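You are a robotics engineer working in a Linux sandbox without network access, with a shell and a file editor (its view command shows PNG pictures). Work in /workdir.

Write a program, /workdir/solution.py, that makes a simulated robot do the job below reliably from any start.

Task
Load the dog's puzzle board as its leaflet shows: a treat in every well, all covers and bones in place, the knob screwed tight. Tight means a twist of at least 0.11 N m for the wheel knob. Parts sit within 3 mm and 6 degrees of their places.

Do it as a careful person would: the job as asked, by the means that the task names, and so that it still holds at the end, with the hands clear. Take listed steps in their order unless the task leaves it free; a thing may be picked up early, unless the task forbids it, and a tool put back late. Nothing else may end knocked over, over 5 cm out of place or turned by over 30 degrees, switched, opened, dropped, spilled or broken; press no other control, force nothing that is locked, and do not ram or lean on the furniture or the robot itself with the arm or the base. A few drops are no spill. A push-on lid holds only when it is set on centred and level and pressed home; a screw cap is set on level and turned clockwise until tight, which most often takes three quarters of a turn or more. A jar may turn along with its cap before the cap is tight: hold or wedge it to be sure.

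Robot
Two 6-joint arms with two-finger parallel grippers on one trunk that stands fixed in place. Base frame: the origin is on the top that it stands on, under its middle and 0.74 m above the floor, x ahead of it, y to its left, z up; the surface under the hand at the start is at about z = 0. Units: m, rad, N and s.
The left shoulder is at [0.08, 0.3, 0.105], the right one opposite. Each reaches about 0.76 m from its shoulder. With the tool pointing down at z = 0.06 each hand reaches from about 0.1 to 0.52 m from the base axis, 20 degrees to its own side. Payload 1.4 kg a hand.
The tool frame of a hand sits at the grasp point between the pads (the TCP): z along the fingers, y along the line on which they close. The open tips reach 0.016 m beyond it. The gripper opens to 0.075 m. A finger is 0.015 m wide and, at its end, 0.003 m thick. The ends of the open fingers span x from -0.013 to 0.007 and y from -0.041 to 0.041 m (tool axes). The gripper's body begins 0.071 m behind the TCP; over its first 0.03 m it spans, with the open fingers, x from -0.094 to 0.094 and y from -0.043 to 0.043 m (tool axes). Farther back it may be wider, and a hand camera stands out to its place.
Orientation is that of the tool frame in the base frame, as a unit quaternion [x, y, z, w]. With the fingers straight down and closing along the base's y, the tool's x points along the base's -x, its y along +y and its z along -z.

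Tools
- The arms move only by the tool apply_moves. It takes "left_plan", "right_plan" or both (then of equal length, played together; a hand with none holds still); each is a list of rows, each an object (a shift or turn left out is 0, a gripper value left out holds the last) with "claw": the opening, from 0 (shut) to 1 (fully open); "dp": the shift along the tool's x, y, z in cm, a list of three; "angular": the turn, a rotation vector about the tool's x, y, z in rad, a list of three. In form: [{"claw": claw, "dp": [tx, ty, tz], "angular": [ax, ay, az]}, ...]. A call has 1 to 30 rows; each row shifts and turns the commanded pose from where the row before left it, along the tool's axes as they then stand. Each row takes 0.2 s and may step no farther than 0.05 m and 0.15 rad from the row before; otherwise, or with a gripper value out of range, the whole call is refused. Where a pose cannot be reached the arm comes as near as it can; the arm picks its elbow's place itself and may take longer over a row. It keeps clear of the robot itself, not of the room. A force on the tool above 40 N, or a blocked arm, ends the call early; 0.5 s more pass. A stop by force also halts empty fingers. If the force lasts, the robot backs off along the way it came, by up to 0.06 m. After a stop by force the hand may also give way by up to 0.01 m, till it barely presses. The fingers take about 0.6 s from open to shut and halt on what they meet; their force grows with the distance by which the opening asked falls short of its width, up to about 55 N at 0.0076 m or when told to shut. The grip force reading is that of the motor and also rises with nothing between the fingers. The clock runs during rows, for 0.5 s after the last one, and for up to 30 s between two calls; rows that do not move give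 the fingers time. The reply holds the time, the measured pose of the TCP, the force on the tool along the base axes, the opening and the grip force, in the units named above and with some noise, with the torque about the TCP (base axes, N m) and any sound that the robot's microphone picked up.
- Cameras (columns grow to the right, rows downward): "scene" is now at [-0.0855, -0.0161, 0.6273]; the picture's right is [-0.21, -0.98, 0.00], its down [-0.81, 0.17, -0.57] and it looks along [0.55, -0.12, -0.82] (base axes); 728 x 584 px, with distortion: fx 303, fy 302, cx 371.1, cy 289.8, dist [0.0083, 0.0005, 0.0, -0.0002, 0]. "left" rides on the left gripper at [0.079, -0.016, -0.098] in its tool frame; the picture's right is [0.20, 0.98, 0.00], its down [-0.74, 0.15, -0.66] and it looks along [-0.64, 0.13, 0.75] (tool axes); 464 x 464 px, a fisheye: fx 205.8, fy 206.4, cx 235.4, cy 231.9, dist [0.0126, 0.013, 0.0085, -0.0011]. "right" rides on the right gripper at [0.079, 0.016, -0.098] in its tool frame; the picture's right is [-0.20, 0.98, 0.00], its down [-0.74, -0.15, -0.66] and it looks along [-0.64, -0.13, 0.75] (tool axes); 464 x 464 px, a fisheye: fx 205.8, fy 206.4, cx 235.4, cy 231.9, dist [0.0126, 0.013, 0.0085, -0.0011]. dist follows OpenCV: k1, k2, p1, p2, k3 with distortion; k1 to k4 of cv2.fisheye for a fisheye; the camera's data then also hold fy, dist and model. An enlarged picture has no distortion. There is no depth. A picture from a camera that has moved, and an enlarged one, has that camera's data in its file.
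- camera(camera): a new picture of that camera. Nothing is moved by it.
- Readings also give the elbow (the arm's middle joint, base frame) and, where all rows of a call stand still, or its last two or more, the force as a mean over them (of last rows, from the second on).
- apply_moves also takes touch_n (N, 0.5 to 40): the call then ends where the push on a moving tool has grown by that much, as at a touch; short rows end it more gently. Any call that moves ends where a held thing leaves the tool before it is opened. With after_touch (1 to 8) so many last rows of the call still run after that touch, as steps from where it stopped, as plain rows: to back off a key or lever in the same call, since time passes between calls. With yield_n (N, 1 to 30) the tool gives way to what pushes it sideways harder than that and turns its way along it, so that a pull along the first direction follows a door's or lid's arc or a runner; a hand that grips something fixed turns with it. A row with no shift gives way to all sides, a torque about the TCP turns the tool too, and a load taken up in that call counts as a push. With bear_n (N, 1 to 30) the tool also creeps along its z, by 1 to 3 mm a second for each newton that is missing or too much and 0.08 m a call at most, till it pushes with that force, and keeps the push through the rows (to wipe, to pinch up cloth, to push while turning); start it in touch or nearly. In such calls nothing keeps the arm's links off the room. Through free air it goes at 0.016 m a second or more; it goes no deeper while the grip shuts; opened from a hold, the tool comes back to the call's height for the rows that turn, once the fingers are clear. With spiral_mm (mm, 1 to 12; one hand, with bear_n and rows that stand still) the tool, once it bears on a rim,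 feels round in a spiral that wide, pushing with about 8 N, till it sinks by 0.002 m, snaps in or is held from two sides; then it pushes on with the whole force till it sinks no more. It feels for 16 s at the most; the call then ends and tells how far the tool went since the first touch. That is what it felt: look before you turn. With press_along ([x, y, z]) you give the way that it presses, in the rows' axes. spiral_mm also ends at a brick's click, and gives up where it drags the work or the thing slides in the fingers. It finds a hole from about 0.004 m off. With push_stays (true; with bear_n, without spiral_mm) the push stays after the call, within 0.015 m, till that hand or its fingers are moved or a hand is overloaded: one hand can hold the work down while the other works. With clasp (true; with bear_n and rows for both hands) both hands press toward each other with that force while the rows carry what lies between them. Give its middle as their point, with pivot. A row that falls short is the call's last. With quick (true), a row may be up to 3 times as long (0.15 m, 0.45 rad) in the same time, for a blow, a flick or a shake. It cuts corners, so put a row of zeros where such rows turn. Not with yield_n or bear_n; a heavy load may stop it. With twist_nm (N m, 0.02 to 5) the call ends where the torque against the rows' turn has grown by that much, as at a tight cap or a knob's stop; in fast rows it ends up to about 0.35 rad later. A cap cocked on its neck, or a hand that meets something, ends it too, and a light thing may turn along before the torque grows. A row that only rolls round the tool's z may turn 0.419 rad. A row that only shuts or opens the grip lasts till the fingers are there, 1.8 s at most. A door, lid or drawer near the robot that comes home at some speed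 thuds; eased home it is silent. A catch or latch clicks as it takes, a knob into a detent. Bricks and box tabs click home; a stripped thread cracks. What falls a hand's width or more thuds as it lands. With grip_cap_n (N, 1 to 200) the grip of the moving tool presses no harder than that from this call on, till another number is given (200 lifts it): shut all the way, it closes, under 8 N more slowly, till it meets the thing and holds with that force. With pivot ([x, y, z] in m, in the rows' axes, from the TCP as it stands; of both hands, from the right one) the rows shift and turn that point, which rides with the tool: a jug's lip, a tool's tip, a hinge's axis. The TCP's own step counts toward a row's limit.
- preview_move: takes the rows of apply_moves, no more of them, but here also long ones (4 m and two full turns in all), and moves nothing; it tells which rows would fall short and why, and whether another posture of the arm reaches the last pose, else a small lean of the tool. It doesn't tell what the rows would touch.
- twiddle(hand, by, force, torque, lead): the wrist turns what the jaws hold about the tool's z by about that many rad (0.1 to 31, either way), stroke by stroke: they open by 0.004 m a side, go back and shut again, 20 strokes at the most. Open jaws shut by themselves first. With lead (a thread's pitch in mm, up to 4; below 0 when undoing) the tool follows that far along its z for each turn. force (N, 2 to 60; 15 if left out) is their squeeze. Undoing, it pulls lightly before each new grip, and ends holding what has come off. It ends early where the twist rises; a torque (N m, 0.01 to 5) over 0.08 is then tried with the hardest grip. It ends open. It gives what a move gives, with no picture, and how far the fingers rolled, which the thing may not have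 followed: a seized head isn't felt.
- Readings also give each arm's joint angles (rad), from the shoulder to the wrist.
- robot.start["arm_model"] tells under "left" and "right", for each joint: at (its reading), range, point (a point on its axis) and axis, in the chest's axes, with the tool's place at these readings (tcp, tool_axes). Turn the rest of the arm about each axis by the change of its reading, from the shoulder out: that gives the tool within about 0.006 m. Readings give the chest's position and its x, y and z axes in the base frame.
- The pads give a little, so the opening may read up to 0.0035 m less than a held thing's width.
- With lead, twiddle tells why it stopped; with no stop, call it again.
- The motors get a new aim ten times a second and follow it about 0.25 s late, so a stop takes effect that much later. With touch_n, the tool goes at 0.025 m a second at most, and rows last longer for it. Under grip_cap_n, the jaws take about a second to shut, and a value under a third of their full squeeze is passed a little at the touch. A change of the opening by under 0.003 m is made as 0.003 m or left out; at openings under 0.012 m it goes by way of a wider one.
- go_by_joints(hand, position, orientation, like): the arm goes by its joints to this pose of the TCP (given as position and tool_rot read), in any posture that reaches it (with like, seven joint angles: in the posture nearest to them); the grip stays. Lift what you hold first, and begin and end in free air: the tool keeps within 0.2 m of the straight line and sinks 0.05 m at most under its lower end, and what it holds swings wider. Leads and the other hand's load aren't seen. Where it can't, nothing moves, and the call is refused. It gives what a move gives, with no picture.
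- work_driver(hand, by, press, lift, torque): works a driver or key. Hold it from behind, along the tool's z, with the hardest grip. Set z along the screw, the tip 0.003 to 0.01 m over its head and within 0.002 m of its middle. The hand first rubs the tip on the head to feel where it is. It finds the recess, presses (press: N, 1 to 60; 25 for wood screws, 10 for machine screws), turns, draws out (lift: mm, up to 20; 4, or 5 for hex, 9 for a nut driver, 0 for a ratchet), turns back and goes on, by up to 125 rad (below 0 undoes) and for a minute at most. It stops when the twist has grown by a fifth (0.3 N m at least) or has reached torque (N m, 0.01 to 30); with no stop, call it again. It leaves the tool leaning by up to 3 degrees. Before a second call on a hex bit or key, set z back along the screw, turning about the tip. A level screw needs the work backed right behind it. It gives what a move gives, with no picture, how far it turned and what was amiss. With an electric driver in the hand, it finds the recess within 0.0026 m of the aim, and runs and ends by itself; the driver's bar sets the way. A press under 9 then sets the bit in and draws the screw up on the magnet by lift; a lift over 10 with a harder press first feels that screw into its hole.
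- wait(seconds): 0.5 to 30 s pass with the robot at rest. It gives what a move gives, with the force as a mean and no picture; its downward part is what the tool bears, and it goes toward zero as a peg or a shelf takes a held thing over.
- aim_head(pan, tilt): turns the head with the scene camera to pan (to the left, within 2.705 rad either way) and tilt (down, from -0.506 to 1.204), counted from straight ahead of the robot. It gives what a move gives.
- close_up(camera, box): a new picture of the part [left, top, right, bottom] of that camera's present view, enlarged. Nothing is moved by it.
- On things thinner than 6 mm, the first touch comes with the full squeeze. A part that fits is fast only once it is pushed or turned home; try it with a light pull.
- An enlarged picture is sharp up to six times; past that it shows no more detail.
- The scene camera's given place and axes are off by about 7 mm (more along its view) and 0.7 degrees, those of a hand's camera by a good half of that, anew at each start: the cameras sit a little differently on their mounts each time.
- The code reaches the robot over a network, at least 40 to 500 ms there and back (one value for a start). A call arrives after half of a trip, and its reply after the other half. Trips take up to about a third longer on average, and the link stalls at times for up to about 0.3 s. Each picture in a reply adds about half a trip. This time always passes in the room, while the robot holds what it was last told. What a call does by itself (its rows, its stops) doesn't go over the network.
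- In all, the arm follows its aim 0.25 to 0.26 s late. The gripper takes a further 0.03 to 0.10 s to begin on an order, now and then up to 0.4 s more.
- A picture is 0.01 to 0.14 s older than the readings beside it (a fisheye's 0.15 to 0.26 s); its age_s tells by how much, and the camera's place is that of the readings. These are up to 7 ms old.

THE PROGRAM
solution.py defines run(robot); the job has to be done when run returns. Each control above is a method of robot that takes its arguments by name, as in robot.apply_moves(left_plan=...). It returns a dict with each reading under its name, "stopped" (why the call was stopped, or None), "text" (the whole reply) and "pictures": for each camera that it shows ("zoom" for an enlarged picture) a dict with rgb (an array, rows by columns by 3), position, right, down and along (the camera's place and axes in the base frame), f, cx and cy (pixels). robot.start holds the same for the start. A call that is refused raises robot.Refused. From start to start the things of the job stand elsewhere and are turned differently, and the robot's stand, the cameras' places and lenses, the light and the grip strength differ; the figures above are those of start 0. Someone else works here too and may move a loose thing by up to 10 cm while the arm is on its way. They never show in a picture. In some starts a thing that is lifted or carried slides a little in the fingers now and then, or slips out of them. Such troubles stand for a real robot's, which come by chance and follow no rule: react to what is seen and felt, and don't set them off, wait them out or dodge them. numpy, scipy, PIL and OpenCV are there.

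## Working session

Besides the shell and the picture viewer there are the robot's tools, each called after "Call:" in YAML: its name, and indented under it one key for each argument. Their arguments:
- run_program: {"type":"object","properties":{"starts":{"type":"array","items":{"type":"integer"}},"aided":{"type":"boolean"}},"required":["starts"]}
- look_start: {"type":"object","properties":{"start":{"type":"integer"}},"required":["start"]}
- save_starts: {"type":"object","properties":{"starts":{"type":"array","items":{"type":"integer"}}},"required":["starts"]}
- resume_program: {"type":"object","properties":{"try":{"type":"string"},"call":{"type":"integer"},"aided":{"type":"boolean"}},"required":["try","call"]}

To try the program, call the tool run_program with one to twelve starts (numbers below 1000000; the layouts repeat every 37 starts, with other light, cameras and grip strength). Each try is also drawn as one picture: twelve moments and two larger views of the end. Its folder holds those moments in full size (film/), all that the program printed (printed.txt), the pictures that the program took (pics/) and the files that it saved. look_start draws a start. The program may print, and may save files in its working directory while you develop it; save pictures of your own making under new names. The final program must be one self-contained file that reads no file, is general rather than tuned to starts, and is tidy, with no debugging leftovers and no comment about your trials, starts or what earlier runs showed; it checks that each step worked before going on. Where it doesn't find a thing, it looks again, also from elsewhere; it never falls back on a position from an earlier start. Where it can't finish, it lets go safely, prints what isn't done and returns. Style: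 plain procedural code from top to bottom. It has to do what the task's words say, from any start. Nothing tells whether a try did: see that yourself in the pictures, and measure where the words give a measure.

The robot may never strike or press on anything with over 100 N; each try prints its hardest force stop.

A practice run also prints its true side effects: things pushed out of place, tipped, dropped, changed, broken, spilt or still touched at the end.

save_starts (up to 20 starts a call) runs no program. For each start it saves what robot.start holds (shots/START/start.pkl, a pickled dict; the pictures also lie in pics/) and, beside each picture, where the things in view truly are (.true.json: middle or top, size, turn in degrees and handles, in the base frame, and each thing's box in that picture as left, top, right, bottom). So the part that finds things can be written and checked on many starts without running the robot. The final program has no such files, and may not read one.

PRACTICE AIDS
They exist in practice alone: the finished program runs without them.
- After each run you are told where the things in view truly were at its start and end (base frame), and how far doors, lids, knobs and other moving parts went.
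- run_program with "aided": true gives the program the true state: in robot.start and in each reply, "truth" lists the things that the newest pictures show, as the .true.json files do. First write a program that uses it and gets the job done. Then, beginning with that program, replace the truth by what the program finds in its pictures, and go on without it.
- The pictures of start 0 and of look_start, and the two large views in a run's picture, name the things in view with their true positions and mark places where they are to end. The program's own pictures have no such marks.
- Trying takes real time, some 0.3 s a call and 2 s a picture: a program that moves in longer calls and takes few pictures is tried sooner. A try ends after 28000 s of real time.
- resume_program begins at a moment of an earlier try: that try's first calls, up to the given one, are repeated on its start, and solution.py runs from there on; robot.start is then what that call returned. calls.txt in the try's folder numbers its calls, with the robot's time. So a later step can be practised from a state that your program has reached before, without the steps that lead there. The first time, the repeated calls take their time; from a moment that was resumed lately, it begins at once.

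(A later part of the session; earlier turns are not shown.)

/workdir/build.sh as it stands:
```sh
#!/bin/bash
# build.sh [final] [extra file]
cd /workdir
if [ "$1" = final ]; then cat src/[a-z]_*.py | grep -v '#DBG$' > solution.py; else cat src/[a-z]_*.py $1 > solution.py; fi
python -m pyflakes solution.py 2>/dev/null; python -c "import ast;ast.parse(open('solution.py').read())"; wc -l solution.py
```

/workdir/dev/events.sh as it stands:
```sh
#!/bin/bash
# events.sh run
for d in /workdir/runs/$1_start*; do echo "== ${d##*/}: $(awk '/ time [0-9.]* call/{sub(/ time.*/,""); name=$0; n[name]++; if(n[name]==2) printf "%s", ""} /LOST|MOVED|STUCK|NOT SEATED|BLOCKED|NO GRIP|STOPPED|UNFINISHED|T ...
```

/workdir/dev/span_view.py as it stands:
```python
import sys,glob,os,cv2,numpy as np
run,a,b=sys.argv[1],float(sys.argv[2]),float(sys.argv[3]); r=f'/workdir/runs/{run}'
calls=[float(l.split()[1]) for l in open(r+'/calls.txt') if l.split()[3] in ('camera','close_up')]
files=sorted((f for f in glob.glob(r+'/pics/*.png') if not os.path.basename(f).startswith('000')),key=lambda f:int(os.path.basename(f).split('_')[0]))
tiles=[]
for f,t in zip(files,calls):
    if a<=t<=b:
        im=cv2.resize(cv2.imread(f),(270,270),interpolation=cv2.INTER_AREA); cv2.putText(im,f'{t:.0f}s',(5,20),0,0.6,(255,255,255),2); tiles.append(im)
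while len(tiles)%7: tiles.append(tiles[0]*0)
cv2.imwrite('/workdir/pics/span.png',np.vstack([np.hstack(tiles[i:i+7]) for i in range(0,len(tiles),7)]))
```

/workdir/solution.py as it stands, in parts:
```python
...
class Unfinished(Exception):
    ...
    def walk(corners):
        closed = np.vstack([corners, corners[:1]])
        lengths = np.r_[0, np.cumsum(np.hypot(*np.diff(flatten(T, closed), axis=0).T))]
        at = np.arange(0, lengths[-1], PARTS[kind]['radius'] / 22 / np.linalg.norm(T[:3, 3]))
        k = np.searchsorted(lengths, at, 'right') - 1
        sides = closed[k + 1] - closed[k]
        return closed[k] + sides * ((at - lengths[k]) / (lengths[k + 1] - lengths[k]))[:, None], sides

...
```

Call:
run_program:
  starts: [23,66]
  aided: true

```text
start 23: the program ran to its end; ended at 1256 s after 848 calls; force stops 0; side effects: none; picture: runs/035_start23/film.png
truly, at the start (base frame, m): puzzle board middle [0.386, 0.148, 0.033], turned -94.0 degrees; dog treat middle [0.467, 0.423, 0.01], turned -84.0 degrees; dog treat middle [0.512, 0.455, 0.01], turned -61.0 degrees; dog treat middle [0.506, 0.509, 0.01], turned -38.0 degrees; dog treat middle [0.456, 0.532, 0.01], turned -15.0 degrees; dog treat middle [0.411, 0.5, 0.01], turned 8.0 degrees; dog treat middle [0.417, 0.445, 0.01], turned 31.0 degrees; dog treat middle [0.462, 0.477, 0.01], turned 54.0 degrees; puzzle wheel middle [0.416, -0.234, 0.011], turned 165.0 degrees; hiding cup middle [0.538, 0.204, 0.021], turned -13.0 degrees; hiding cup middle [0.212, 0.241, 0.021], turned 0.0 degrees; puzzle slider middle [0.489, -0.097, 0.014], turned 165.0 degrees; locking bone middle [0.195, -0.156, 0.011], turned -21.0 degrees; puzzle slider middle [0.367, -0.073,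 0.014], turned -96.0 degrees; locking bone middle [0.259, -0.262, 0.011], turned 161.0 degrees; wheel knob middle [0.153, 0.019, 0.011], turned 22.0 degrees
truly, at the end (base frame, m): puzzle board middle [0.386, 0.148, 0.033], turned -94.0 degrees; puzzle wheel middle [0.392, 0.24, 0.044], turned -95.0 degrees; hiding cup middle [0.344, 0.143, 0.047], turned -18.0 degrees; hiding cup middle [0.428, 0.137, 0.047], turned 57.0 degrees; puzzle slider middle [0.403, 0.02, 0.04], turned 86.0 degrees; locking bone middle [0.355, 0.082, 0.037], turned -94.0 degrees; puzzle slider middle [0.408, 0.079, 0.04], turned -93.0 degrees; locking bone middle [0.352, 0.024, 0.037], turned -94.0 degrees; wheel knob middle [0.391, 0.24, 0.066], turned -42.0 degrees

start 66: the program ran to its end; ended at 1202 s after 703 calls; force stops 0; side effects: none; picture: runs/035_start66/film.png
truly, at the start (base frame, m): puzzle board middle [0.349, 0.045, 0.033], turned -91.0 degrees; dog treat middle [0.407, 0.341, 0.01], turned -100.0 degrees; dog treat middle [0.459, 0.359, 0.01], turned -77.0 degrees; dog treat middle [0.469, 0.413, 0.01], turned -54.0 degrees; dog treat middle [0.427, 0.449, 0.01], turned -31.0 degrees; dog treat middle [0.375, 0.43, 0.01], turned -8.0 degrees; dog treat middle [0.365, 0.376, 0.01], turned 15.0 degrees; dog treat middle [0.417, 0.395, 0.01], turned 38.0 degrees; puzzle wheel middle [0.527, -0.313, 0.011], turned -173.0 degrees; hiding cup middle [0.242, 0.339, 0.021], turned 61.0 degrees; hiding cup middle [0.2, 0.106, 0.021], turned -6.0 degrees; puzzle slider middle [0.161, 0.021, 0.014], turned 152.0 degrees; locking bone middle [0.13, -0.134, 0.011], turned 123.0 degrees; puzzle slider middle [0.208, -0.093, 0.014], turned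 61.0 degrees; locking bone middle [0.328, -0.364, 0.011], turned -95.0 degrees; wheel knob middle [0.533, 0.037, 0.011], turned 134.0 degrees
truly, at the end (base frame, m): puzzle board middle [0.349, 0.045, 0.033], turned -91.0 degrees; dog treat middle [0.371, -0.082, 0.018], turned -147.0 degrees; dog treat middle [0.373, -0.024, 0.018], turned -114.0 degrees; puzzle wheel middle [0.351, 0.137, 0.044], turned -91.0 degrees; hiding cup middle [0.306, 0.038, 0.047], turned 78.0 degrees; hiding cup middle [0.391, 0.035, 0.047], turned 61.0 degrees; puzzle slider middle [0.374, -0.025, 0.04], turned 89.0 degrees; locking bone middle [0.321, -0.023, 0.037], turned 88.0 degrees; puzzle slider middle [0.373, -0.081, 0.04], turned -91.0 degrees; locking bone middle [0.32, -0.08, 0.037], turned -91.0 degrees; wheel knob middle [0.351, 0.137, 0.066], turned -51.0 degrees
```

```bash
cd /workdir && cp dev/final_033.py solution.py; dev/events.sh 035 100; for r in runs/035*; do echo "== $r"; grep "board from head" $r/log.txt | head -4 | tr '\n' ' '; echo; grep WAITED $r/log.txt | tail -3; grep -B1 -A7 "  centre" $r/log.txt | cut -c1-110; grep "check.*bone" $r/log.txt | cut -c1-90; cat $r/printed.txt; done
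```

```text
== 035_start23: 
   treat 1: MOVED treat on its side [2.55 3.75 3. ]
   treat 1: NO GRIP treat
   treat 1: MOVED treat [-16.94 -25.12 0.47]
   treat 1: MOVED treat on its side [3.2 2.48 3.51]
   knob: STOPPED apply_moves 858.9 stopped in row 8 (left hand): the torque grew by the amount asked; the co
   rounds: wheel x2 treat 1 x5
== 035_start66: 
   knob: STOPPED apply_moves 854.6 stopped in row 7 (left hand): the torque grew by the amount asked; the co
   rounds: knob x2
== runs/035_start23
  board from head 0.03   board from head 0.98   board from head 0.98   board from head 0.98 
      WAITED [ 0.  -0.1 -0.1] True
      WAITED [ 0.  -0.  -0.1] True
      WAITED [ 0.01 -0.01  0.  ] True
     miss [ 1.18 -1.08  2.75  0.3  -0.17  0.08]
     centre
      settle [ 1.28 -0.26 -0.53] [ 0.12  0.01 -0.11]
      settle [ 0.18  0.24 -0.59] [ 0.03 -0.23 -0.1 ]
      board 180 203 [ 0.73 -0.64 -0.07 -0.16  0.13 -0.06]
     check left bone 1 0.66 [-0.85  0.87  0.63  0.09 -0.07 -0.1 ] vs [10.8, 3.3, 0.6, 0.6]
bone 2 time 1188.5 call 794
  plan bone right 0.33 tilt 8.0 turn 180.0 from [ 272.35 -260.22    0.1 ] via False
    travel right risk 19.47 height 0.06 in 0.5
     check left bone 1 0.66 [-0.85  0.87  0.63  0.09 -0.07 -0.1 ] vs [10.8, 3.3, 0.6, 0.6]
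     check right bone 2 0.95 [-0.43  1.39  0.44  0.17 -0.04 -0.12] vs [11.1, 2.9, 0.6, 0.8
     check scene bone 1 0.88 [-0.75  1.23 -0.01  0.07 -0.01 -0.1 ] vs [11.1, 3.4, -0.0, 0.
     check scene bone 2 0.99 [-0.21  1.68  0.05  0.01  0.03 -0.09] vs [11.3, 2.9, 0.0, 0.7
== runs/035_start66
  board from head 0.0   board from head 0.98   board from head 0.99   board from head 0.98 
      WAITED [0. 0. 0.] True
      WAITED [0. 0. 0.] True
      WAITED [0. 0. 0.] True
     miss [ 1.08 -1.03  0.53 -0.65 -0.2  -0.  ]
     centre
      settle [-0.13  0.92 -0.48] [ 0.09 -0.44  0.01]
      settle [0.47 0.32 0.44] [ 0.17 -0.04  0.01]
      board 110 115 [-0.25  0.07  0.36 -0.07 -0.07 -0.32]
     check right bone 2 0.94 [-0.03  0.72  0.93  0.14 -0.22  0.24] vs [-1.8, -10.6, 1.3, -1.9]
audit time 1188.7 call 690
  board from head 0.77
  survey board vs [1.6, -10.6, 0.0, -1.9] tray [425. 380.] 78.0
     check right bone 1 0.92 [ 0.81  0.28  0.85  0.07 -0.26 -0.28] vs [0.4, -10.8, 0.9, -1
     check right bone 2 0.94 [-0.03  0.72  0.93  0.14 -0.22  0.24] vs [-1.8, -10.6, 1.3, -
     check scene bone 1 0.85 [ 0.87  0.86  0.05 -0.03 -0.01 -0.3 ] vs [-0.0, -10.0, 0.1, -
     check scene bone 2 0.86 [-0.    1.16  0.13  0.01 -0.15  0.09] vs [-1.7, -10.1, 0.1, -
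```

```bash
cd /workdir && sed -n '/calibrated/,/^treat 2/p' runs/035_start23/log.txt | grep "treat\|GRIP\|gripped\|near look" | cut -c1-140 | head -70
```

```text
    spot treat scene [422. 506.] 4.0 fit 0.85 vs [7.4, 2.7, 1.4, 0.0]
    spot treat scene [428. 452.] 4.0 fit 0.87 vs [7.4, 3.1, 1.2, 0.0]
    spot treat scene [524. 462.] 4.0 fit 0.81 vs [7.7, 3.9, 0.6, 0.0]
    spot treat on its side scene [524. 462.] 4.0 fit 0.95 vs [5.4, 2.1, -1.8, 96.6]
    spot treat scene [478. 428.] 4.0 fit 0.9 vs [8.5, 3.5, 0.4, 0.0]
    spot treat scene [472. 484.] 4.0 fit 0.84 vs [7.9, 4.5, 0.0, 0.0]
    spot treat on its side scene [472. 484.] 4.0 fit 0.9 vs [1.9, -0.5, -1.1, 168.1]
    spot treat scene [466. 538.] 4.0 fit 0.87 vs [7.3, 3.7, 0.7, 0.0]
    spot treat scene [518. 516.] 4.0 fit 0.85 vs [7.4, 4.3, 0.9, 0.0]
    spot treat on its side scene [518. 516.] 4.0 fit 0.67 vs [1.0, 0.6, -0.4, -141.2]
  survey found {'treat': 6, 'wheel': 1, 'knob': 1, 'cup': 2, 'slider': 2, 'bone': 2, 'treat on its side': 1}
treat 1 time 142.1 call 95
  plan treat on its side left 20.68 tilt 8.0 turn -0.0 from [517.38 457.09   2.2 ] via False
    spot treat left [517.38 457.09] 2.2 fit 0.97 vs [7.9, 5.8, 1.2, 0.0]
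   MOVED treat on its side [2.55 3.75 3.  ]
    spot treat scene [422. 506.] 4.0 fit 0.88 vs [7.5, 2.8, 1.3, 0.0]
    spot treat scene [428. 452.] 4.0 fit 0.87 vs [7.4, 3.1, 1.2, 0.0]
    spot treat scene [524. 462.] 4.0 fit 0.8 vs [7.5, 3.7, 0.7, 0.0]
    spot treat on its side scene [524. 462.] 4.0 fit 0.95 vs [5.4, 2.1, -1.8, 96.7]
    spot treat scene [478. 428.] 4.0 fit 0.91 vs [8.4, 3.4, 0.5, 0.0]
    spot treat scene [472. 484.] 4.0 fit 0.86 vs [7.7, 4.4, 0.2, 0.0]
    spot treat scene [466. 538.] 4.0 fit 0.88 vs [7.3, 3.6, 0.7, 0.0]
    spot treat scene [518. 516.] 4.0 fit 0.88 vs [7.3, 4.2, 1.0, 0.0]
  survey found {'treat': 7, 'wheel': 1, 'knob': 1, 'cup': 2, 'slider': 2, 'bone': 2}
treat 1 time 162.2 call 116
  plan treat left 0.0 tilt 0.0 turn -80.0 from [418.47 502.77   5.34] via False
    spot treat left [421.47 501.77] 4.0 fit 1.0 vs [8.9, 3.8, 0.2, 0.0]
    near look 0.0 [-6.21  2.3  -2.4 ] vs [18.7, 32.1, -2.1, 0.0]
   NO GRIP treat
treat 1 time 179.9 call 122
  plan treat left 0.0 tilt 0.0 turn 140.0 from [419.89 503.75   4.25] via False
    spot treat left [400.89 478.75] 4.0 fit 1.0 vs [7.9, 4.6, 0.7, 0.0]
   MOVED treat [-16.94 -25.12   0.47]
    spot treat scene [406. 480.] 4.0 fit 0.9 vs [7.4, 3.4, 1.3, 0.0]
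    spot treat scene [428. 452.] 4.0 fit 0.86 vs [7.4, 3.2, 1.2, 0.0]
    spot treat scene [524. 462.] 4.0 fit 0.8 vs [7.7, 3.8, 0.6, 0.0]
    spot treat on its side scene [524. 462.] 4.0 fit 0.97 vs [5.5, 2.2, -1.9, 96.6]
    spot treat scene [478. 428.] 4.0 fit 0.91 vs [8.4, 3.5, 0.4, 0.0]
    spot treat scene [472. 484.] 4.0 fit 0.84 vs [7.7, 4.4, 0.2, 0.0]
    spot treat on its side scene [472. 484.] 4.0 fit 0.9 vs [2.0, -0.5, -1.2, 168.0]
    spot treat scene [466. 538.] 4.0 fit 0.89 vs [7.3, 3.6, 0.7, 0.0]
    spot treat scene [518. 516.] 4.0 fit 0.88 vs [7.3, 4.2, 1.1, 0.0]
  survey found {'treat': 6, 'wheel': 1, 'knob': 1, 'cup': 2, 'slider': 2, 'bone': 2, 'treat on its side': 1}
treat 1 time 198.0 call 146
  plan treat on its side left 25.69 tilt 8.0 turn -0.0 from [517.51 457.19   2.09] via False
    spot treat left [517.51 457.19] 2.09 fit 0.98 vs [8.7, 4.7, 1.6, 0.0]
   MOVED treat on its side [3.2  2.48 3.51]
    spot treat scene [406. 480.] 4.0 fit 0.91 vs [7.4, 3.4, 1.2, 0.0]
    spot treat scene [428. 452.] 4.0 fit 0.86 vs [7.4, 3.1, 1.2, 0.0]
    spot treat scene [524. 462.] 4.0 fit 0.8 vs [7.7, 3.9, 0.5, 0.0]
    spot treat on its side scene [524. 462.] 4.0 fit 0.96 vs [5.4, 2.1, -1.9, 96.7]
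    spot treat scene [478. 428.] 4.0 fit 0.9 vs [8.4, 3.5, 0.4, 0.0]
    spot treat scene [472. 484.] 4.0 fit 0.84 vs [7.8, 4.5, 0.1, 0.0]
    spot treat on its side scene [472. 484.] 4.0 fit 0.91 vs [1.9, -0.5, -1.1, 168.0]
    spot treat scene [468. 540.] 4.0 fit 0.89 vs [7.2, 3.6, 0.8, 0.0]
    spot treat scene [518. 516.] 4.0 fit 0.88 vs [7.4, 4.3, 1.0, 0.0]
  survey found {'treat': 7, 'wheel': 1, 'knob': 1, 'cup': 2, 'slider': 2, 'bone': 2}
treat 1 time 215.7 call 167
  plan treat left 0.0 tilt 0.0 turn -20.0 from [424.38 448.14   5.22] via False
    spot treat left [427.38 449.14] 4.0 fit 1.0 vs [8.6, 4.8, 0.5, 0.0]
    near look 0.99 [-0.29  0.48  0.46] vs [8.3, 5.2, 0.9, 0.0]
    gripped 20.1 6.5
     check left treat 1 0.87 [-0.34 -0.13 -0.11  0.03 -0.   -0.  ] vs [9.2, 5.6, 0.0, 0.0]
treat 2 time 247.8 call 188
```

```bash
cd /workdir && rm -rf /tmp/src_036 && cp -r src /tmp/src_036 && ./build.sh final && cp solution.py dev/final_036.py && grep -n " log(\|keep(\|versus\|RESUME\|pickle\|DBG\|truth\|open(" solution.py; python - <<'EOF'
import re,ast,builtins
s=open('/workdir/solution.py').read()
print('triple blanks',len(re.findall(r'\n\n\n\n',s)),'max line',max(len(l) for l in s.split('\n')))
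t=ast.parse(s)
names=[n.name for n in t.body if isinstance(n,(ast.FunctionDef,ast.ClassDef))]
for n in t.body:
    if isinstance(n,ast.Assign): names+=[x.id for x in ast.walk(n.targets[0]) if isinstance(x,ast.Name)]
print('unused',[n for n in names if len(re.findall(r'\b'+n+r'\b',s))<2])
G=set(names)|set(dir(builtins))|{'cv2','np','ndimage','least_squares','Rotation'}
for f in t.body:
    if isinstance(f,ast.FunctionDef):
        args={a.arg for x in ast.walk(f) if isinstance(x,ast.arguments) for a in x.args+x.kwonlyargs+[y for y in (x.vararg,x.kwarg) if y]}
        st={x.id for x in ast.walk(f) if isinstance(x,ast.Name) and isinstance(x.ctx,ast.Store)}|args
        inner={x.name for x in ast.walk(f) if isinstance(x,(ast.FunctionDef,ast.ExceptHandler))}
        ld={x.id for x in ast.walk(f) if isinstance(x,ast.Name) and isinstance(x.ctx,ast.Load)}
        if ld-st-G-inner: print('undefined',f.name,ld-st-G-inner)
        if st-ld-{'_'}: print('unused local',f.name,st-ld-{'_'})
EOF
python -c "import solution; print('ok')"; ls runs | grep -c "start\(1017\|2048\|3141\|4096\|5003\|7777\|9001\)$"
```

```text
2207 solution.py
triple blanks 0 max line 130
unused []
ok
0
```

Call:
run_program:
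  starts: [32,33,34,35,36,1017,2048,3141,4096,5003,7777,9001]

```text
start 32: the program ran to its end; ended at 1194 s after 703 calls; force stops 0; side effects: none; picture: runs/036_start32/film.png
truly, at the start (base frame, m): puzzle board middle [0.248, -0.089, 0.033], turned 83.0 degrees; dog treat middle [0.363, 0.247, 0.01], turned -64.0 degrees; dog treat middle [0.394, 0.293, 0.01], turned -41.0 degrees; dog treat middle [0.37, 0.342, 0.01], turned -18.0 degrees; dog treat middle [0.315, 0.346, 0.01], turned 5.0 degrees; dog treat middle [0.284, 0.301, 0.01], turned 28.0 degrees; dog treat middle [0.308, 0.251, 0.01], turned 51.0 degrees; dog treat middle [0.339, 0.297, 0.01], turned 74.0 degrees; puzzle wheel middle [0.467, -0.399, 0.011], turned 146.0 degrees; hiding cup middle [0.446, -0.065, 0.021], turned -50.0 degrees; hiding cup middle [0.518, 0.124, 0.021], turned 177.0 degrees; puzzle slider middle [0.439, 0.105, 0.014], turned -106.0 degrees; locking bone middle [0.258, -0.47, 0.011], turned 11.0 degrees; puzzle slider middle [0.495, -0.143, 0.014], turned -14.0 degrees; locking bone middle [0.221, -0.321, 0.011], turned 175.0 degrees; wheel knob middle [0.416, -0.173, 0.011], turned 6.0 degrees
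truly, at the end (base frame, m): puzzle board middle [0.248, -0.09, 0.033], turned 83.0 degrees; puzzle wheel middle [0.237, -0.18, 0.044], turned 84.0 degrees; hiding cup middle [0.207, -0.077, 0.047], turned -48.0 degrees; hiding cup middle [0.291, -0.087, 0.047], turned 141.0 degrees; puzzle slider middle [0.236, 0.039, 0.04], turned -97.0 degrees; locking bone middle [0.283, -0.025, 0.037], turned 83.0 degrees; puzzle slider middle [0.229, -0.018, 0.04], turned 83.0 degrees; locking bone middle [0.289, 0.032, 0.037], turned -97.0 degrees; wheel knob middle [0.237, -0.181, 0.066], turned 16.0 degrees

start 33: the program ran to its end; ended at 644 s after 521 calls; force stops 1, the hardest at 51 N; side effects: dp wheel is still touched; picture: runs/036_start33/film.png
truly, at the start (base frame, m): puzzle board middle [0.385, 0.073, 0.033], turned -89.0 degrees; dog treat middle [0.292, 0.34, 0.01], turned -74.0 degrees; dog treat middle [0.33, 0.38, 0.01], turned -51.0 degrees; dog treat middle [0.315, 0.432, 0.01], turned -28.0 degrees; dog treat middle [0.261, 0.445, 0.01], turned -5.0 degrees; dog treat middle [0.223, 0.405, 0.01], turned 18.0 degrees; dog treat middle [0.239, 0.353, 0.01], turned 41.0 degrees; dog treat middle [0.277, 0.392, 0.01], turned 64.0 degrees; puzzle wheel middle [0.549, -0.327, 0.011], turned 3.0 degrees; hiding cup middle [0.547, 0.272, 0.021], turned 78.0 degrees; hiding cup middle [0.319, -0.214, 0.021], turned -106.0 degrees; puzzle slider middle [0.29, -0.327, 0.014], turned 97.0 degrees; locking bone middle [0.177, -0.198, 0.011], turned 101.0 degrees; puzzle slider middle [0.204, -0.077, 0.014], turned -129.0 degrees; locking bone middle [0.172, -0.296, 0.011], turned 59.0 degrees; wheel knob middle [0.524, -0.067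, 0.011], turned -1.0 degrees
truly, at the end (base frame, m): puzzle board middle [0.385, 0.073, 0.033], turned -89.0 degrees; dog treat middle [0.364, 0.132, 0.025], turned -73.0 degrees; dog treat middle [0.413, -0.05, 0.018], turned -100.0 degrees; dog treat middle [0.411, 0.006, 0.018], turned -66.0 degrees; dog treat middle [0.341, 0.062, 0.018], turned 17.0 degrees; dog treat middle [0.363, 0.197, 0.025], turned 41.0 degrees; dog treat middle [0.427, 0.065, 0.018], turned 134.0 degrees; puzzle wheel middle [0.399, 0.189, 0.073], turned -91.0 degrees; hiding cup middle [0.547, 0.272, 0.021], turned 78.0 degrees; hiding cup middle [0.319, -0.214, 0.021], turned -106.0 degrees; puzzle slider middle [0.29, -0.327, 0.014], turned 97.0 degrees; locking bone middle [0.177, -0.198, 0.011], turned 101.0 degrees; puzzle slider middle [0.204, -0.077, 0.014], turned -129.0 degrees; locking bone middle [0.172, -0.296, 0.011], turned 59.0 degrees; wheel knob middle [0.524, -0.067, 0.011], turned -1.0 degrees; treat tray middle [0.277, 0.392, 0.005], turned -74.0 degrees
Not done: wheel, knob, cup 1, cup 2, slider 1, slider 2, bone 1, bone 2 (the wheel would not go in).

start 34: the program ran to its end; ended at 1508 s after 760 calls; force stops 0; side effects: none; picture: runs/036_start34/film.png
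truly, at the start (base frame, m): puzzle board middle [0.254, 0.078, 0.033], turned 7.0 degrees; dog treat middle [0.277, 0.344, 0.01], turned -104.0 degrees; dog treat middle [0.33, 0.359, 0.01], turned -81.0 degrees; dog treat middle [0.344, 0.412, 0.01], turned -58.0 degrees; dog treat middle [0.304, 0.451, 0.01], turned -35.0 degrees; dog treat middle [0.251, 0.436, 0.01], turned -12.0 degrees; dog treat middle [0.238, 0.383, 0.01], turned 11.0 degrees; dog treat middle [0.291, 0.397, 0.01], turned 34.0 degrees; puzzle wheel middle [0.541, -0.293, 0.011], turned 132.0 degrees; hiding cup middle [0.527, -0.021, 0.021], turned 0.0 degrees; hiding cup middle [0.504, 0.199, 0.021], turned -124.0 degrees; puzzle slider middle [0.093, -0.166, 0.014], turned -62.0 degrees; locking bone middle [0.305, -0.219, 0.011], turned -50.0 degrees; puzzle slider middle [0.363, -0.081, 0.014], turned -163.0 degrees; locking bone middle [0.308, -0.366, 0.011], turned -106.0 degrees; wheel knob middle [0.351, -0.293, 0.011], turned -119.0 degrees
truly, at the end (base frame, m): puzzle board middle [0.254, 0.078, 0.033], turned 8.0 degrees; dog treat middle [0.374, 0.119, 0.018], turned 17.0 degrees; puzzle wheel middle [0.163, 0.065, 0.044], turned 7.0 degrees; hiding cup middle [0.267, 0.038, 0.047], turned 29.0 degrees; hiding cup middle [0.256, 0.121, 0.047], turned -125.0 degrees; puzzle slider middle [0.375, 0.121, 0.04], turned -172.0 degrees; locking bone middle [0.382, 0.067, 0.037], turned 7.0 degrees; puzzle slider middle [0.319, 0.113, 0.04], turned -172.0 degrees; locking bone middle [0.325, 0.061, 0.037], turned -173.0 degrees; wheel knob middle [0.163, 0.066, 0.066], turned -40.0 degrees

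start 35: the program ran to its end; ended at 1008 s after 638 calls; force stops 0; side effects: none; picture: runs/036_start35/film.png
truly, at the start (base frame, m): puzzle board middle [0.276, 0.031, 0.033], turned -154.0 degrees; dog treat middle [0.405, 0.304, 0.01], turned -103.0 degrees; dog treat middle [0.458, 0.32, 0.01], turned -80.0 degrees; dog treat middle [0.47, 0.374, 0.01], turned -57.0 degrees; dog treat middle [0.43, 0.411, 0.01], turned -34.0 degrees; dog treat middle [0.377, 0.395, 0.01], turned -11.0 degrees; dog treat middle [0.365, 0.342, 0.01], turned 12.0 degrees; dog treat middle [0.417, 0.358, 0.01], turned 35.0 degrees; puzzle wheel middle [0.531, -0.333, 0.011], turned -23.0 degrees; hiding cup middle [0.522, 0.036, 0.021], turned -113.0 degrees; hiding cup middle [0.302, -0.196, 0.021], turned 52.0 degrees; puzzle slider middle [0.196, -0.173, 0.014], turned -132.0 degrees; locking bone middle [0.533, -0.119, 0.011], turned 75.0 degrees; puzzle slider middle [0.3, -0.319, 0.014], turned -51.0 degrees; locking bone middle [0.388, -0.293, 0.011], turned -20.0 degrees; wheel knob middle [0.532, 0.19, 0.011], turned 69.0 degrees
truly, at the end (base frame, m): puzzle board middle [0.276, 0.031, 0.033], turned -154.0 degrees; puzzle wheel middle [0.359, 0.071, 0.044], turned -154.0 degrees; hiding cup middle [0.251, 0.064, 0.047], turned -138.0 degrees; hiding cup middle [0.287, -0.01, 0.047], turned 46.0 degrees; puzzle slider middle [0.228, -0.023, 0.04], turned -154.0 degrees; locking bone middle [0.151, 0.0, 0.037], turned -154.0 degrees; puzzle slider middle [0.175, -0.048, 0.04], turned 26.0 degrees; locking bone middle [0.204, 0.026, 0.037], turned 26.0 degrees; wheel knob middle [0.359, 0.071, 0.066], turned 106.0 degrees

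start 36: the program ran to its end; ended at 1582 s after 775 calls; force stops 0; side effects: none; picture: runs/036_start36/film.png
truly, at the start (base frame, m): puzzle board middle [0.36, -0.04, 0.033], turned -90.0 degrees; dog treat middle [0.324, 0.247, 0.01], turned -109.0 degrees; dog treat middle [0.378, 0.258, 0.01], turned -86.0 degrees; dog treat middle [0.396, 0.31, 0.01], turned -63.0 degrees; dog treat middle [0.36, 0.352, 0.01], turned -40.0 degrees; dog treat middle [0.306, 0.341, 0.01], turned -17.0 degrees; dog treat middle [0.288, 0.289, 0.01], turned 6.0 degrees; dog treat middle [0.342, 0.3, 0.01], turned 29.0 degrees; puzzle wheel middle [0.468, -0.38, 0.011], turned -164.0 degrees; hiding cup middle [0.561, 0.285, 0.021], turned -42.0 degrees; hiding cup middle [0.173, -0.134, 0.021], turned 27.0 degrees; puzzle slider middle [0.361, -0.253, 0.014], turned -65.0 degrees; locking bone middle [0.141, -0.216, 0.011], turned -157.0 degrees; puzzle slider middle [0.527, -0.178, 0.014], turned 132.0 degrees; locking bone middle [0.328, -0.393, 0.011], turned -101.0 degrees; wheel knob middle [0.288, -0.285, 0.011], turned -2.0 degrees
truly, at the end (base frame, m): puzzle board middle [0.36, -0.039, 0.033], turned -90.0 degrees; puzzle wheel middle [0.361, 0.053, 0.044], turned -88.0 degrees; hiding cup middle [0.318, -0.048, 0.047], turned -84.0 degrees; hiding cup middle [0.402, -0.048, 0.047], turned -5.0 degrees; puzzle slider middle [0.387, -0.107, 0.04], turned -90.0 degrees; locking bone middle [0.332, -0.164, 0.037], turned 90.0 degrees; puzzle slider middle [0.386, -0.165, 0.04], turned -90.0 degrees; locking bone middle [0.333, -0.106, 0.037], turned -91.0 degrees; wheel knob middle [0.36, 0.053, 0.066], turned 71.0 degrees

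start 1017: the program ran to its end; ended at 1145 s after 728 calls; force stops 0; side effects: none; picture: runs/036_start1017/film.png
truly, at the start (base frame, m): puzzle board middle [0.31, 0.01, 0.033], turned -90.0 degrees; dog treat middle [0.346, 0.273, 0.01], turned -88.0 degrees; dog treat middle [0.393, 0.302, 0.01], turned -65.0 degrees; dog treat middle [0.392, 0.357, 0.01], turned -42.0 degrees; dog treat middle [0.343, 0.383, 0.01], turned -19.0 degrees; dog treat middle [0.297, 0.354, 0.01], turned 4.0 degrees; dog treat middle [0.298, 0.299, 0.01], turned 27.0 degrees; dog treat middle [0.345, 0.328, 0.01], turned 50.0 degrees; puzzle wheel middle [0.352, -0.288, 0.011], turned 0.0 degrees; hiding cup middle [0.089, 0.058, 0.021], turned -16.0 degrees; hiding cup middle [0.116, -0.016, 0.021], turned 85.0 degrees; puzzle slider middle [0.468, 0.058, 0.014], turned -130.0 degrees; locking bone middle [0.446, -0.174, 0.011], turned -91.0 degrees; locking bone middle [0.22, -0.252, 0.011], turned -178.0 degrees; wheel knob middle [0.113, -0.103, 0.011], turned 77.0 degrees; treat tray middle [0.345, 0.328, 0.005], turned -88.0 degrees
truly, at the end (base frame, m): puzzle board middle [0.31, 0.01, 0.033], turned -90.0 degrees; dog treat middle [0.336, -0.114, 0.018], turned -132.0 degrees; puzzle wheel middle [0.311, 0.103, 0.044], turned -90.0 degrees; hiding cup middle [0.267, 0.002, 0.047], turned -15.0 degrees; hiding cup middle [0.351, 0.003, 0.047], turned 96.0 degrees; puzzle slider middle [0.337, -0.058, 0.04], turned -91.0 degrees; locking bone middle [0.282, -0.057, 0.037], turned -90.0 degrees; puzzle slider middle [0.337, -0.115, 0.04], turned -90.0 degrees; locking bone middle [0.284, -0.116, 0.037], turned -90.0 degrees; wheel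 knob middle [0.31, 0.102, 0.066], turned 75.0 degrees

start 2048: the program ran to its end; ended at 1220 s after 699 calls; force stops 0; side effects: none; picture: runs/036_start2048/film.png
truly, at the start (base frame, m): puzzle board middle [0.195, -0.016, 0.033], turned 104.0 degrees; dog treat middle [0.462, 0.333, 0.01], turned -64.0 degrees; dog treat middle [0.493, 0.379, 0.01], turned -41.0 degrees; dog treat middle [0.469, 0.428, 0.01], turned -18.0 degrees; dog treat middle [0.415, 0.432, 0.01], turned 5.0 degrees; dog treat middle [0.384, 0.387, 0.01], turned 28.0 degrees; dog treat middle [0.408, 0.337, 0.01], turned 51.0 degrees; dog treat middle [0.439, 0.383, 0.01], turned 74.0 degrees; puzzle wheel middle [0.511, -0.317, 0.011], turned -66.0 degrees; hiding cup middle [0.464, 0.172, 0.021], turned -74.0 degrees; hiding cup middle [0.245, 0.231, 0.021], turned 11.0 degrees; puzzle slider middle [0.424, 0.076, 0.014], turned 102.0 degrees; locking bone middle [0.241, -0.245, 0.011], turned -72.0 degrees; puzzle slider middle [0.401, -0.122, 0.014], turned -125.0 degrees; locking bone middle [0.513, 0.082, 0.011], turned 124.0 degrees; wheel knob middle [0.368, 0.006, 0.011], turned 49.0 degrees
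truly, at the end (base frame, m): puzzle board middle [0.195, -0.016, 0.033], turned 104.0 degrees; puzzle wheel middle [0.216, -0.106, 0.044], turned 103.0 degrees; hiding cup middle [0.234, 0.003, 0.047], turned -72.0 degrees; hiding cup middle [0.153, -0.018, 0.047], turned 13.0 degrees; puzzle slider middle [0.153, 0.043, 0.04], turned 104.0 degrees; locking bone middle [0.206, 0.057, 0.037], turned -77.0 degrees; puzzle slider middle [0.139, 0.101, 0.04], turned -76.0 degrees; locking bone middle [0.19, 0.113, 0.037], turned 104.0 degrees; wheel knob middle [0.217, -0.105, 0.066], turned 58.0 degrees

start 3141: the program ran to its end; ended at 1254 s after 766 calls; force stops 0; side effects: none; picture: runs/036_start3141/film.png
truly, at the start (base frame, m): puzzle board middle [0.385, 0.073, 0.033], turned -89.0 degrees; dog treat middle [0.292, 0.34, 0.01], turned -74.0 degrees; dog treat middle [0.33, 0.38, 0.01], turned -51.0 degrees; dog treat middle [0.315, 0.432, 0.01], turned -28.0 degrees; dog treat middle [0.261, 0.445, 0.01], turned -5.0 degrees; dog treat middle [0.223, 0.405, 0.01], turned 18.0 degrees; dog treat middle [0.239, 0.353, 0.01], turned 41.0 degrees; dog treat middle [0.277, 0.392, 0.01], turned 64.0 degrees; puzzle wheel middle [0.549, -0.327, 0.011], turned 3.0 degrees; hiding cup middle [0.547, 0.272, 0.021], turned 78.0 degrees; hiding cup middle [0.319, -0.214, 0.021], turned -106.0 degrees; puzzle slider middle [0.29, -0.327, 0.014], turned 97.0 degrees; locking bone middle [0.177, -0.198, 0.011], turned 101.0 degrees; puzzle slider middle [0.204, -0.077, 0.014], turned -129.0 degrees; locking bone middle [0.172, -0.296, 0.011], turned 59.0 degrees; wheel knob middle [0.524, -0.067, 0.011], turned -1.0 degrees
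truly, at the end (base frame, m): puzzle board middle [0.385, 0.073, 0.033], turned -89.0 degrees; dog treat middle [0.412, 0.007, 0.018], turned -55.0 degrees; dog treat middle [0.343, 0.064, 0.018], turned 16.0 degrees; puzzle wheel middle [0.384, 0.165, 0.044], turned -89.0 degrees; hiding cup middle [0.426, 0.065, 0.047], turned 56.0 degrees; hiding cup middle [0.342, 0.065, 0.047], turned -166.0 degrees; puzzle slider middle [0.414, -0.052, 0.04], turned 91.0 degrees; locking bone middle [0.358, 0.005, 0.037], turned 91.0 degrees; puzzle slider middle [0.413, 0.006, 0.04], turned 91.0 degrees; locking bone middle [0.36, -0.053, 0.037], turned 91.0 degrees; wheel knob middle [0.384, 0.165, 0.066], turned 36.0 degrees

start 4096: the program ran to its end; ended at 1124 s after 761 calls; force stops 0; side effects: none; picture: runs/036_start4096/film.png
truly, at the start (base frame, m): puzzle board middle [0.333, 0.073, 0.033], turned -93.0 degrees; dog treat middle [0.271, 0.339, 0.01], turned -113.0 degrees; dog treat middle [0.326, 0.346, 0.01], turned -90.0 degrees; dog treat middle [0.348, 0.397, 0.01], turned -67.0 degrees; dog treat middle [0.315, 0.441, 0.01], turned -44.0 degrees; dog treat middle [0.26, 0.434, 0.01], turned -21.0 degrees; dog treat middle [0.238, 0.383, 0.01], turned 2.0 degrees; dog treat middle [0.293, 0.39, 0.01], turned 25.0 degrees; puzzle wheel middle [0.265, -0.332, 0.011], turned 122.0 degrees; hiding cup middle [0.498, 0.1, 0.021], turned 18.0 degrees; hiding cup middle [0.482, -0.007, 0.021], turned -90.0 degrees; puzzle slider middle [0.193, -0.132, 0.014], turned -9.0 degrees; locking bone middle [0.446, -0.222, 0.011], turned -141.0 degrees; puzzle slider middle [0.17, 0.047, 0.014], turned 13.0 degrees; locking bone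 middle [0.51, -0.117, 0.011], turned -19.0 degrees; wheel knob middle [0.486, -0.324, 0.011], turned 112.0 degrees
truly, at the end (base frame, m): puzzle board middle [0.333, 0.073, 0.033], turned -93.0 degrees; dog treat middle [0.355, 0.004, 0.018], turned -163.0 degrees; dog treat middle [0.352, -0.055, 0.018], turned -138.0 degrees; dog treat middle [0.289, 0.066, 0.018], turned 20.0 degrees; puzzle wheel middle [0.338, 0.164, 0.044], turned -93.0 degrees; hiding cup middle [0.374, 0.061, 0.047], turned 3.0 degrees; hiding cup middle [0.292, 0.067, 0.047], turned -65.0 degrees; puzzle slider middle [0.353, -0.055, 0.04], turned -93.0 degrees; locking bone middle [0.303, 0.007, 0.037], turned -93.0 degrees; puzzle slider middle [0.356, 0.004, 0.04], turned -92.0 degrees; locking bone middle [0.301, -0.053, 0.037], turned -93.0 degrees; wheel knob middle [0.338, 0.164, 0.066], turned 158.0 degrees

start 5003: the program ran to its end; ended at 1037 s after 671 calls; force stops 0; side effects: none; picture: runs/036_start5003/film.png
truly, at the start (base frame, m): puzzle board middle [0.31, -0.033, 0.033], turned -86.0 degrees; dog treat middle [0.332, 0.214, 0.01], turned -89.0 degrees; dog treat middle [0.379, 0.242, 0.01], turned -66.0 degrees; dog treat middle [0.378, 0.297, 0.01], turned -43.0 degrees; dog treat middle [0.33, 0.324, 0.01], turned -20.0 degrees; dog treat middle [0.283, 0.296, 0.01], turned 3.0 degrees; dog treat middle [0.284, 0.241, 0.01], turned 26.0 degrees; dog treat middle [0.331, 0.269, 0.01], turned 49.0 degrees; puzzle wheel middle [0.486, -0.29, 0.011], turned -177.0 degrees; hiding cup middle [0.467, 0.05, 0.021], turned 118.0 degrees; hiding cup middle [0.449, -0.044, 0.021], turned 85.0 degrees; puzzle slider middle [0.361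, -0.373, 0.014], turned -85.0 degrees; locking bone middle [0.349, -0.302, 0.011], turned -140.0 degrees; puzzle slider middle [0.291, -0.488, 0.014], turned -124.0 degrees; locking bone middle [0.244, -0.362, 0.011], turned 56.0 degrees; wheel knob middle [0.528, -0.044, 0.011], turned 83.0 degrees
truly, at the end (base frame, m): puzzle board middle [0.31, -0.033, 0.033], turned -86.0 degrees; dog treat middle [0.342, -0.098, 0.018], turned -139.0 degrees; dog treat middle [0.346, -0.155, 0.018], turned -116.0 degrees; dog treat middle [0.266, -0.045, 0.018], turned -23.0 degrees; puzzle wheel middle [0.304, 0.06, 0.044], turned -86.0 degrees; hiding cup middle [0.352, -0.038, 0.047], turned 95.0 degrees; hiding cup middle [0.269, -0.043, 0.047], turned 82.0 degrees; puzzle slider middle [0.342, -0.098, 0.04], turned -86.0 degrees; locking bone middle [0.289, -0.102, 0.037], turned -86.0 degrees; puzzle slider middle [0.347, -0.156, 0.04], turned -86.0 degrees; locking bone middle [0.292, -0.16, 0.037], turned 94.0 degrees; wheel knob middle [0.303, 0.059, 0.066], turned 140.0 degrees

start 7777: the program ran to its end; ended at 1228 s after 723 calls; force stops 0; side effects: none; picture: runs/036_start7777/film.png
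truly, at the start (base frame, m): puzzle board middle [0.36, -0.09, 0.033], turned -90.0 degrees; dog treat middle [0.374, 0.16, 0.01], turned -93.0 degrees; dog treat middle [0.423, 0.184, 0.01], turned -70.0 degrees; dog treat middle [0.426, 0.239, 0.01], turned -47.0 degrees; dog treat middle [0.38, 0.269, 0.01], turned -24.0 degrees; dog treat middle [0.331, 0.245, 0.01], turned -1.0 degrees; dog treat middle [0.328, 0.19, 0.01], turned 22.0 degrees; dog treat middle [0.377, 0.214, 0.01], turned 45.0 degrees; puzzle wheel middle [0.617, -0.444, 0.011], turned 33.0 degrees; hiding cup middle [0.5, -0.093, 0.021], turned -175.0 degrees; hiding cup middle [0.191, -0.021, 0.021], turned 45.0 degrees; puzzle slider middle [0.453, -0.389, 0.014], turned -18.0 degrees; locking bone middle [0.333, -0.561, 0.011], turned 144.0 degrees; puzzle slider middle [0.19, -0.327, 0.014], turned 77.0 degrees; locking bone middle [0.16, -0.254, 0.011], turned -16.0 degrees; wheel knob middle [0.478, -0.218, 0.011], turned 1.0 degrees
truly, at the end (base frame, m): puzzle board middle [0.36, -0.09, 0.033], turned -90.0 degrees; dog treat middle [0.397, -0.001, 0.025], turned -73.0 degrees; dog treat middle [0.387, -0.213, 0.018], turned -113.0 degrees; dog treat middle [0.338, 0.035, 0.025], turned 15.0 degrees; puzzle wheel middle [0.36, 0.002, 0.044], turned -91.0 degrees; hiding cup middle [0.318, -0.098, 0.047], turned -173.0 degrees; hiding cup middle [0.402, -0.097, 0.047], turned 26.0 degrees; puzzle slider middle [0.387, -0.157, 0.04], turned 90.0 degrees; locking bone middle [0.333, -0.158, 0.037], turned 90.0 degrees; puzzle slider middle [0.387, -0.215, 0.04], turned 90.0 degrees; locking bone middle [0.333, -0.216, 0.037], turned -90.0 degrees; wheel knob middle [0.36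, 0.002, 0.066], turned 61.0 degrees

start 9001: the program ran to its end; ended at 1148 s after 796 calls; force stops 0; side effects: none; picture: runs/036_start9001/film.png
truly, at the start (base frame, m): puzzle board middle [0.36, 0.01, 0.033], turned -90.0 degrees; dog treat middle [0.311, 0.275, 0.01], turned -77.0 degrees; dog treat middle [0.351, 0.312, 0.01], turned -54.0 degrees; dog treat middle [0.339, 0.366, 0.01], turned -31.0 degrees; dog treat middle [0.286, 0.382, 0.01], turned -8.0 degrees; dog treat middle [0.246, 0.344, 0.01], turned 15.0 degrees; dog treat middle [0.259, 0.291, 0.01], turned 38.0 degrees; dog treat middle [0.299, 0.328, 0.01], turned 61.0 degrees; puzzle wheel middle [0.578, -0.328, 0.011], turned -94.0 degrees; hiding cup middle [0.523, -0.088, 0.021], turned 85.0 degrees; hiding cup middle [0.516, 0.339, 0.021], turned 169.0 degrees; puzzle slider middle [0.314, -0.334, 0.014], turned -62.0 degrees; locking bone middle [0.44, -0.224, 0.011], turned -176.0 degrees; puzzle slider middle [0.179, -0.146, 0.014], turned 60.0 degrees; locking bone middle [0.412, -0.429, 0.011], turned -35.0 degrees; wheel knob middle [0.234, -0.302, 0.011], turned 86.0 degrees
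truly, at the end (base frame, m): puzzle board middle [0.36, 0.01, 0.033], turned -90.0 degrees; puzzle wheel middle [0.36, 0.102, 0.044], turned -94.0 degrees; hiding cup middle [0.319, 0.003, 0.047], turned 86.0 degrees; hiding cup middle [0.401, 0.002, 0.047], turned 129.0 degrees; puzzle slider middle [0.387, -0.117, 0.04], turned -90.0 degrees; locking bone middle [0.334, -0.057, 0.037], turned -90.0 degrees; puzzle slider middle [0.387, -0.057, 0.04], turned -91.0 degrees; locking bone middle [0.334, -0.115, 0.037], turned 90.0 degrees; wheel knob middle [0.36, 0.102, 0.066], turned 87.0 degrees
```

```bash
cd /workdir && awk '$2>380{printf "%s:%s %s; ", $1,$2,$4}' runs/036_start33/calls.txt | sed 's/apply_moves/mv/g; s/close_up/z/g; s/camera/cam/g' | cut -c1-2600; python dev/span_view.py 036_start33 395 470
```

```text
275:380.4 z; 276:388.0 mv; 277:388.9 mv; 278:389.1 cam; 279:389.4 z; 280:391.5 mv; 281:391.7 z; 282:393.3 mv; 283:395.4 mv; 284:397.7 mv; 285:402.6 mv; 286:402.8 z; 287:404.6 mv; 288:405.9 mv; 289:408.2 mv; 290:415.1 mv; 291:416.0 mv; 292:421.1 mv; 293:421.3 cam; 294:421.6 z; 295:423.5 mv; 296:423.7 z; 297:425.3 mv; 298:427.0 mv; 299:429.3 mv; 300:433.8 mv; 301:434.0 cam; 302:434.3 z; 303:436.0 mv; 304:437.3 mv; 305:438.6 mv; 306:439.9 mv; 307:440.1 cam; 308:440.4 z; 309:441.8 mv; 310:443.1 mv; 311:443.3 cam; 312:443.6 z; 313:445.1 mv; 314:446.4 mv; 315:447.7 mv; 316:449.0 mv; 317:449.2 cam; 318:449.5 z; 319:450.9 mv; 320:452.2 mv; 321:453.5 mv; 322:454.8 mv; 323:455.0 cam; 324:455.3 z; 325:456.8 mv; 326:458.1 mv; 327:459.4 mv; 328:460.6 mv; 329:460.8 cam; 330:461.1 z; 331:462.6 mv; 332:463.9 mv; 333:465.2 mv; 334:466.5 mv; 335:466.7 cam; 336:467.0 z; 337:468.5 mv; 338:469.8 mv; 339:470.0 cam; 340:470.3 z; 341:471.8 mv; 342:477.5 mv; 343:478.8 mv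; 344:479.0 cam; 345:479.3 z; 346:487.2 mv; 347:488.9 mv; 348:490.2 mv; 349:490.4 cam; 350:490.6 z; 351:497.5 mv; 352:499.8 mv; 353:500.7 mv; 354:500.9 cam; 355:501.2 z; 356:508.2 mv; 357:512.6 mv; 358:512.8 cam; 359:513.1 z; 360:514.1 mv; 361:515.1 mv; 362:515.3 z; 363:516.3 mv; 364:517.2 mv; 365:518.1 mv; 366:518.3 z; 367:519.4 mv; 368:520.3 mv; 369:521.2 mv; 370:521.4 z; 371:522.5 mv; 372:523.3 mv; 373:524.2 mv; 374:525.2 mv; 375:525.4 z; 376:526.4 mv; 377:527.3 mv; 378:528.2 mv; 379:529.1 mv; 380:529.3 z; 381:530.4 mv; 382:531.2 mv; 383:532.2 mv; 384:532.4 z; 385:533.4 mv; 386:534.3 mv; 387:535.2 mv; 388:535.4 z; 389:536.5 mv; 390:537.4 mv; 391:538.3 mv; 392:538.5 z; 393:539.5 mv; 394:540.4 mv; 395:541.4 mv; 396:541.5 z; 397:542.6 mv; 398:543.5 mv; 399:544.4 mv; 400:544.6 z; 401:545.6 mv; 402:546.5 mv; 403:547.5 mv; 404:547.6 z; 405:548.7 mv; 406:549.6 mv; 407:550.5 mv; 408:551.8 mv; 409:552.7 mv; 410:553.6 mv; 411:554.7 mv; 412:555.6 mv; 413:556.7 mv; 414:557.6 mv; 415:558.5 mv; 416:559.4 mv; 417:559.6 cam; 418:560.1 z; 419:560.7 cam; 420:561.1 z; 421:562.3 z; 422:562.8 z; 423:563.1 z; 424:563.6 z; 425:564.0 z; 426:564.5 z; 427:564.9 z; 428:565.2 z; 429:565.6 z; 430:566.1 z; 431:567.8 mv; 432:568.0 z; 433:568.3 cam; 434:569.6 mv; 435:569.8 z; 436:570.1 cam; 437:571.9 mv; 438:572.0 z; 439:573.1 mv; 440:574.0 mv; 441:574.9 mv; 442:576.4 mv; 443:576.6 z; 444:576.9 cam; 445:578.1 mv; 446:578.3 z; 447:579.3 mv; 448:580.2 mv; 449:581.1 mv; 450:582.6 mv; 451:582.8 z; 452:583.1 cam; 453:584.9 mv; 454:585.0 z; 455:586.1 mv; 456:587.0 mv; 457:587.9 mv; 458:589.0 mv; 459:589.2 z; 460:589.5 cam; 461:591.2 mv; 462:591.4 
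```

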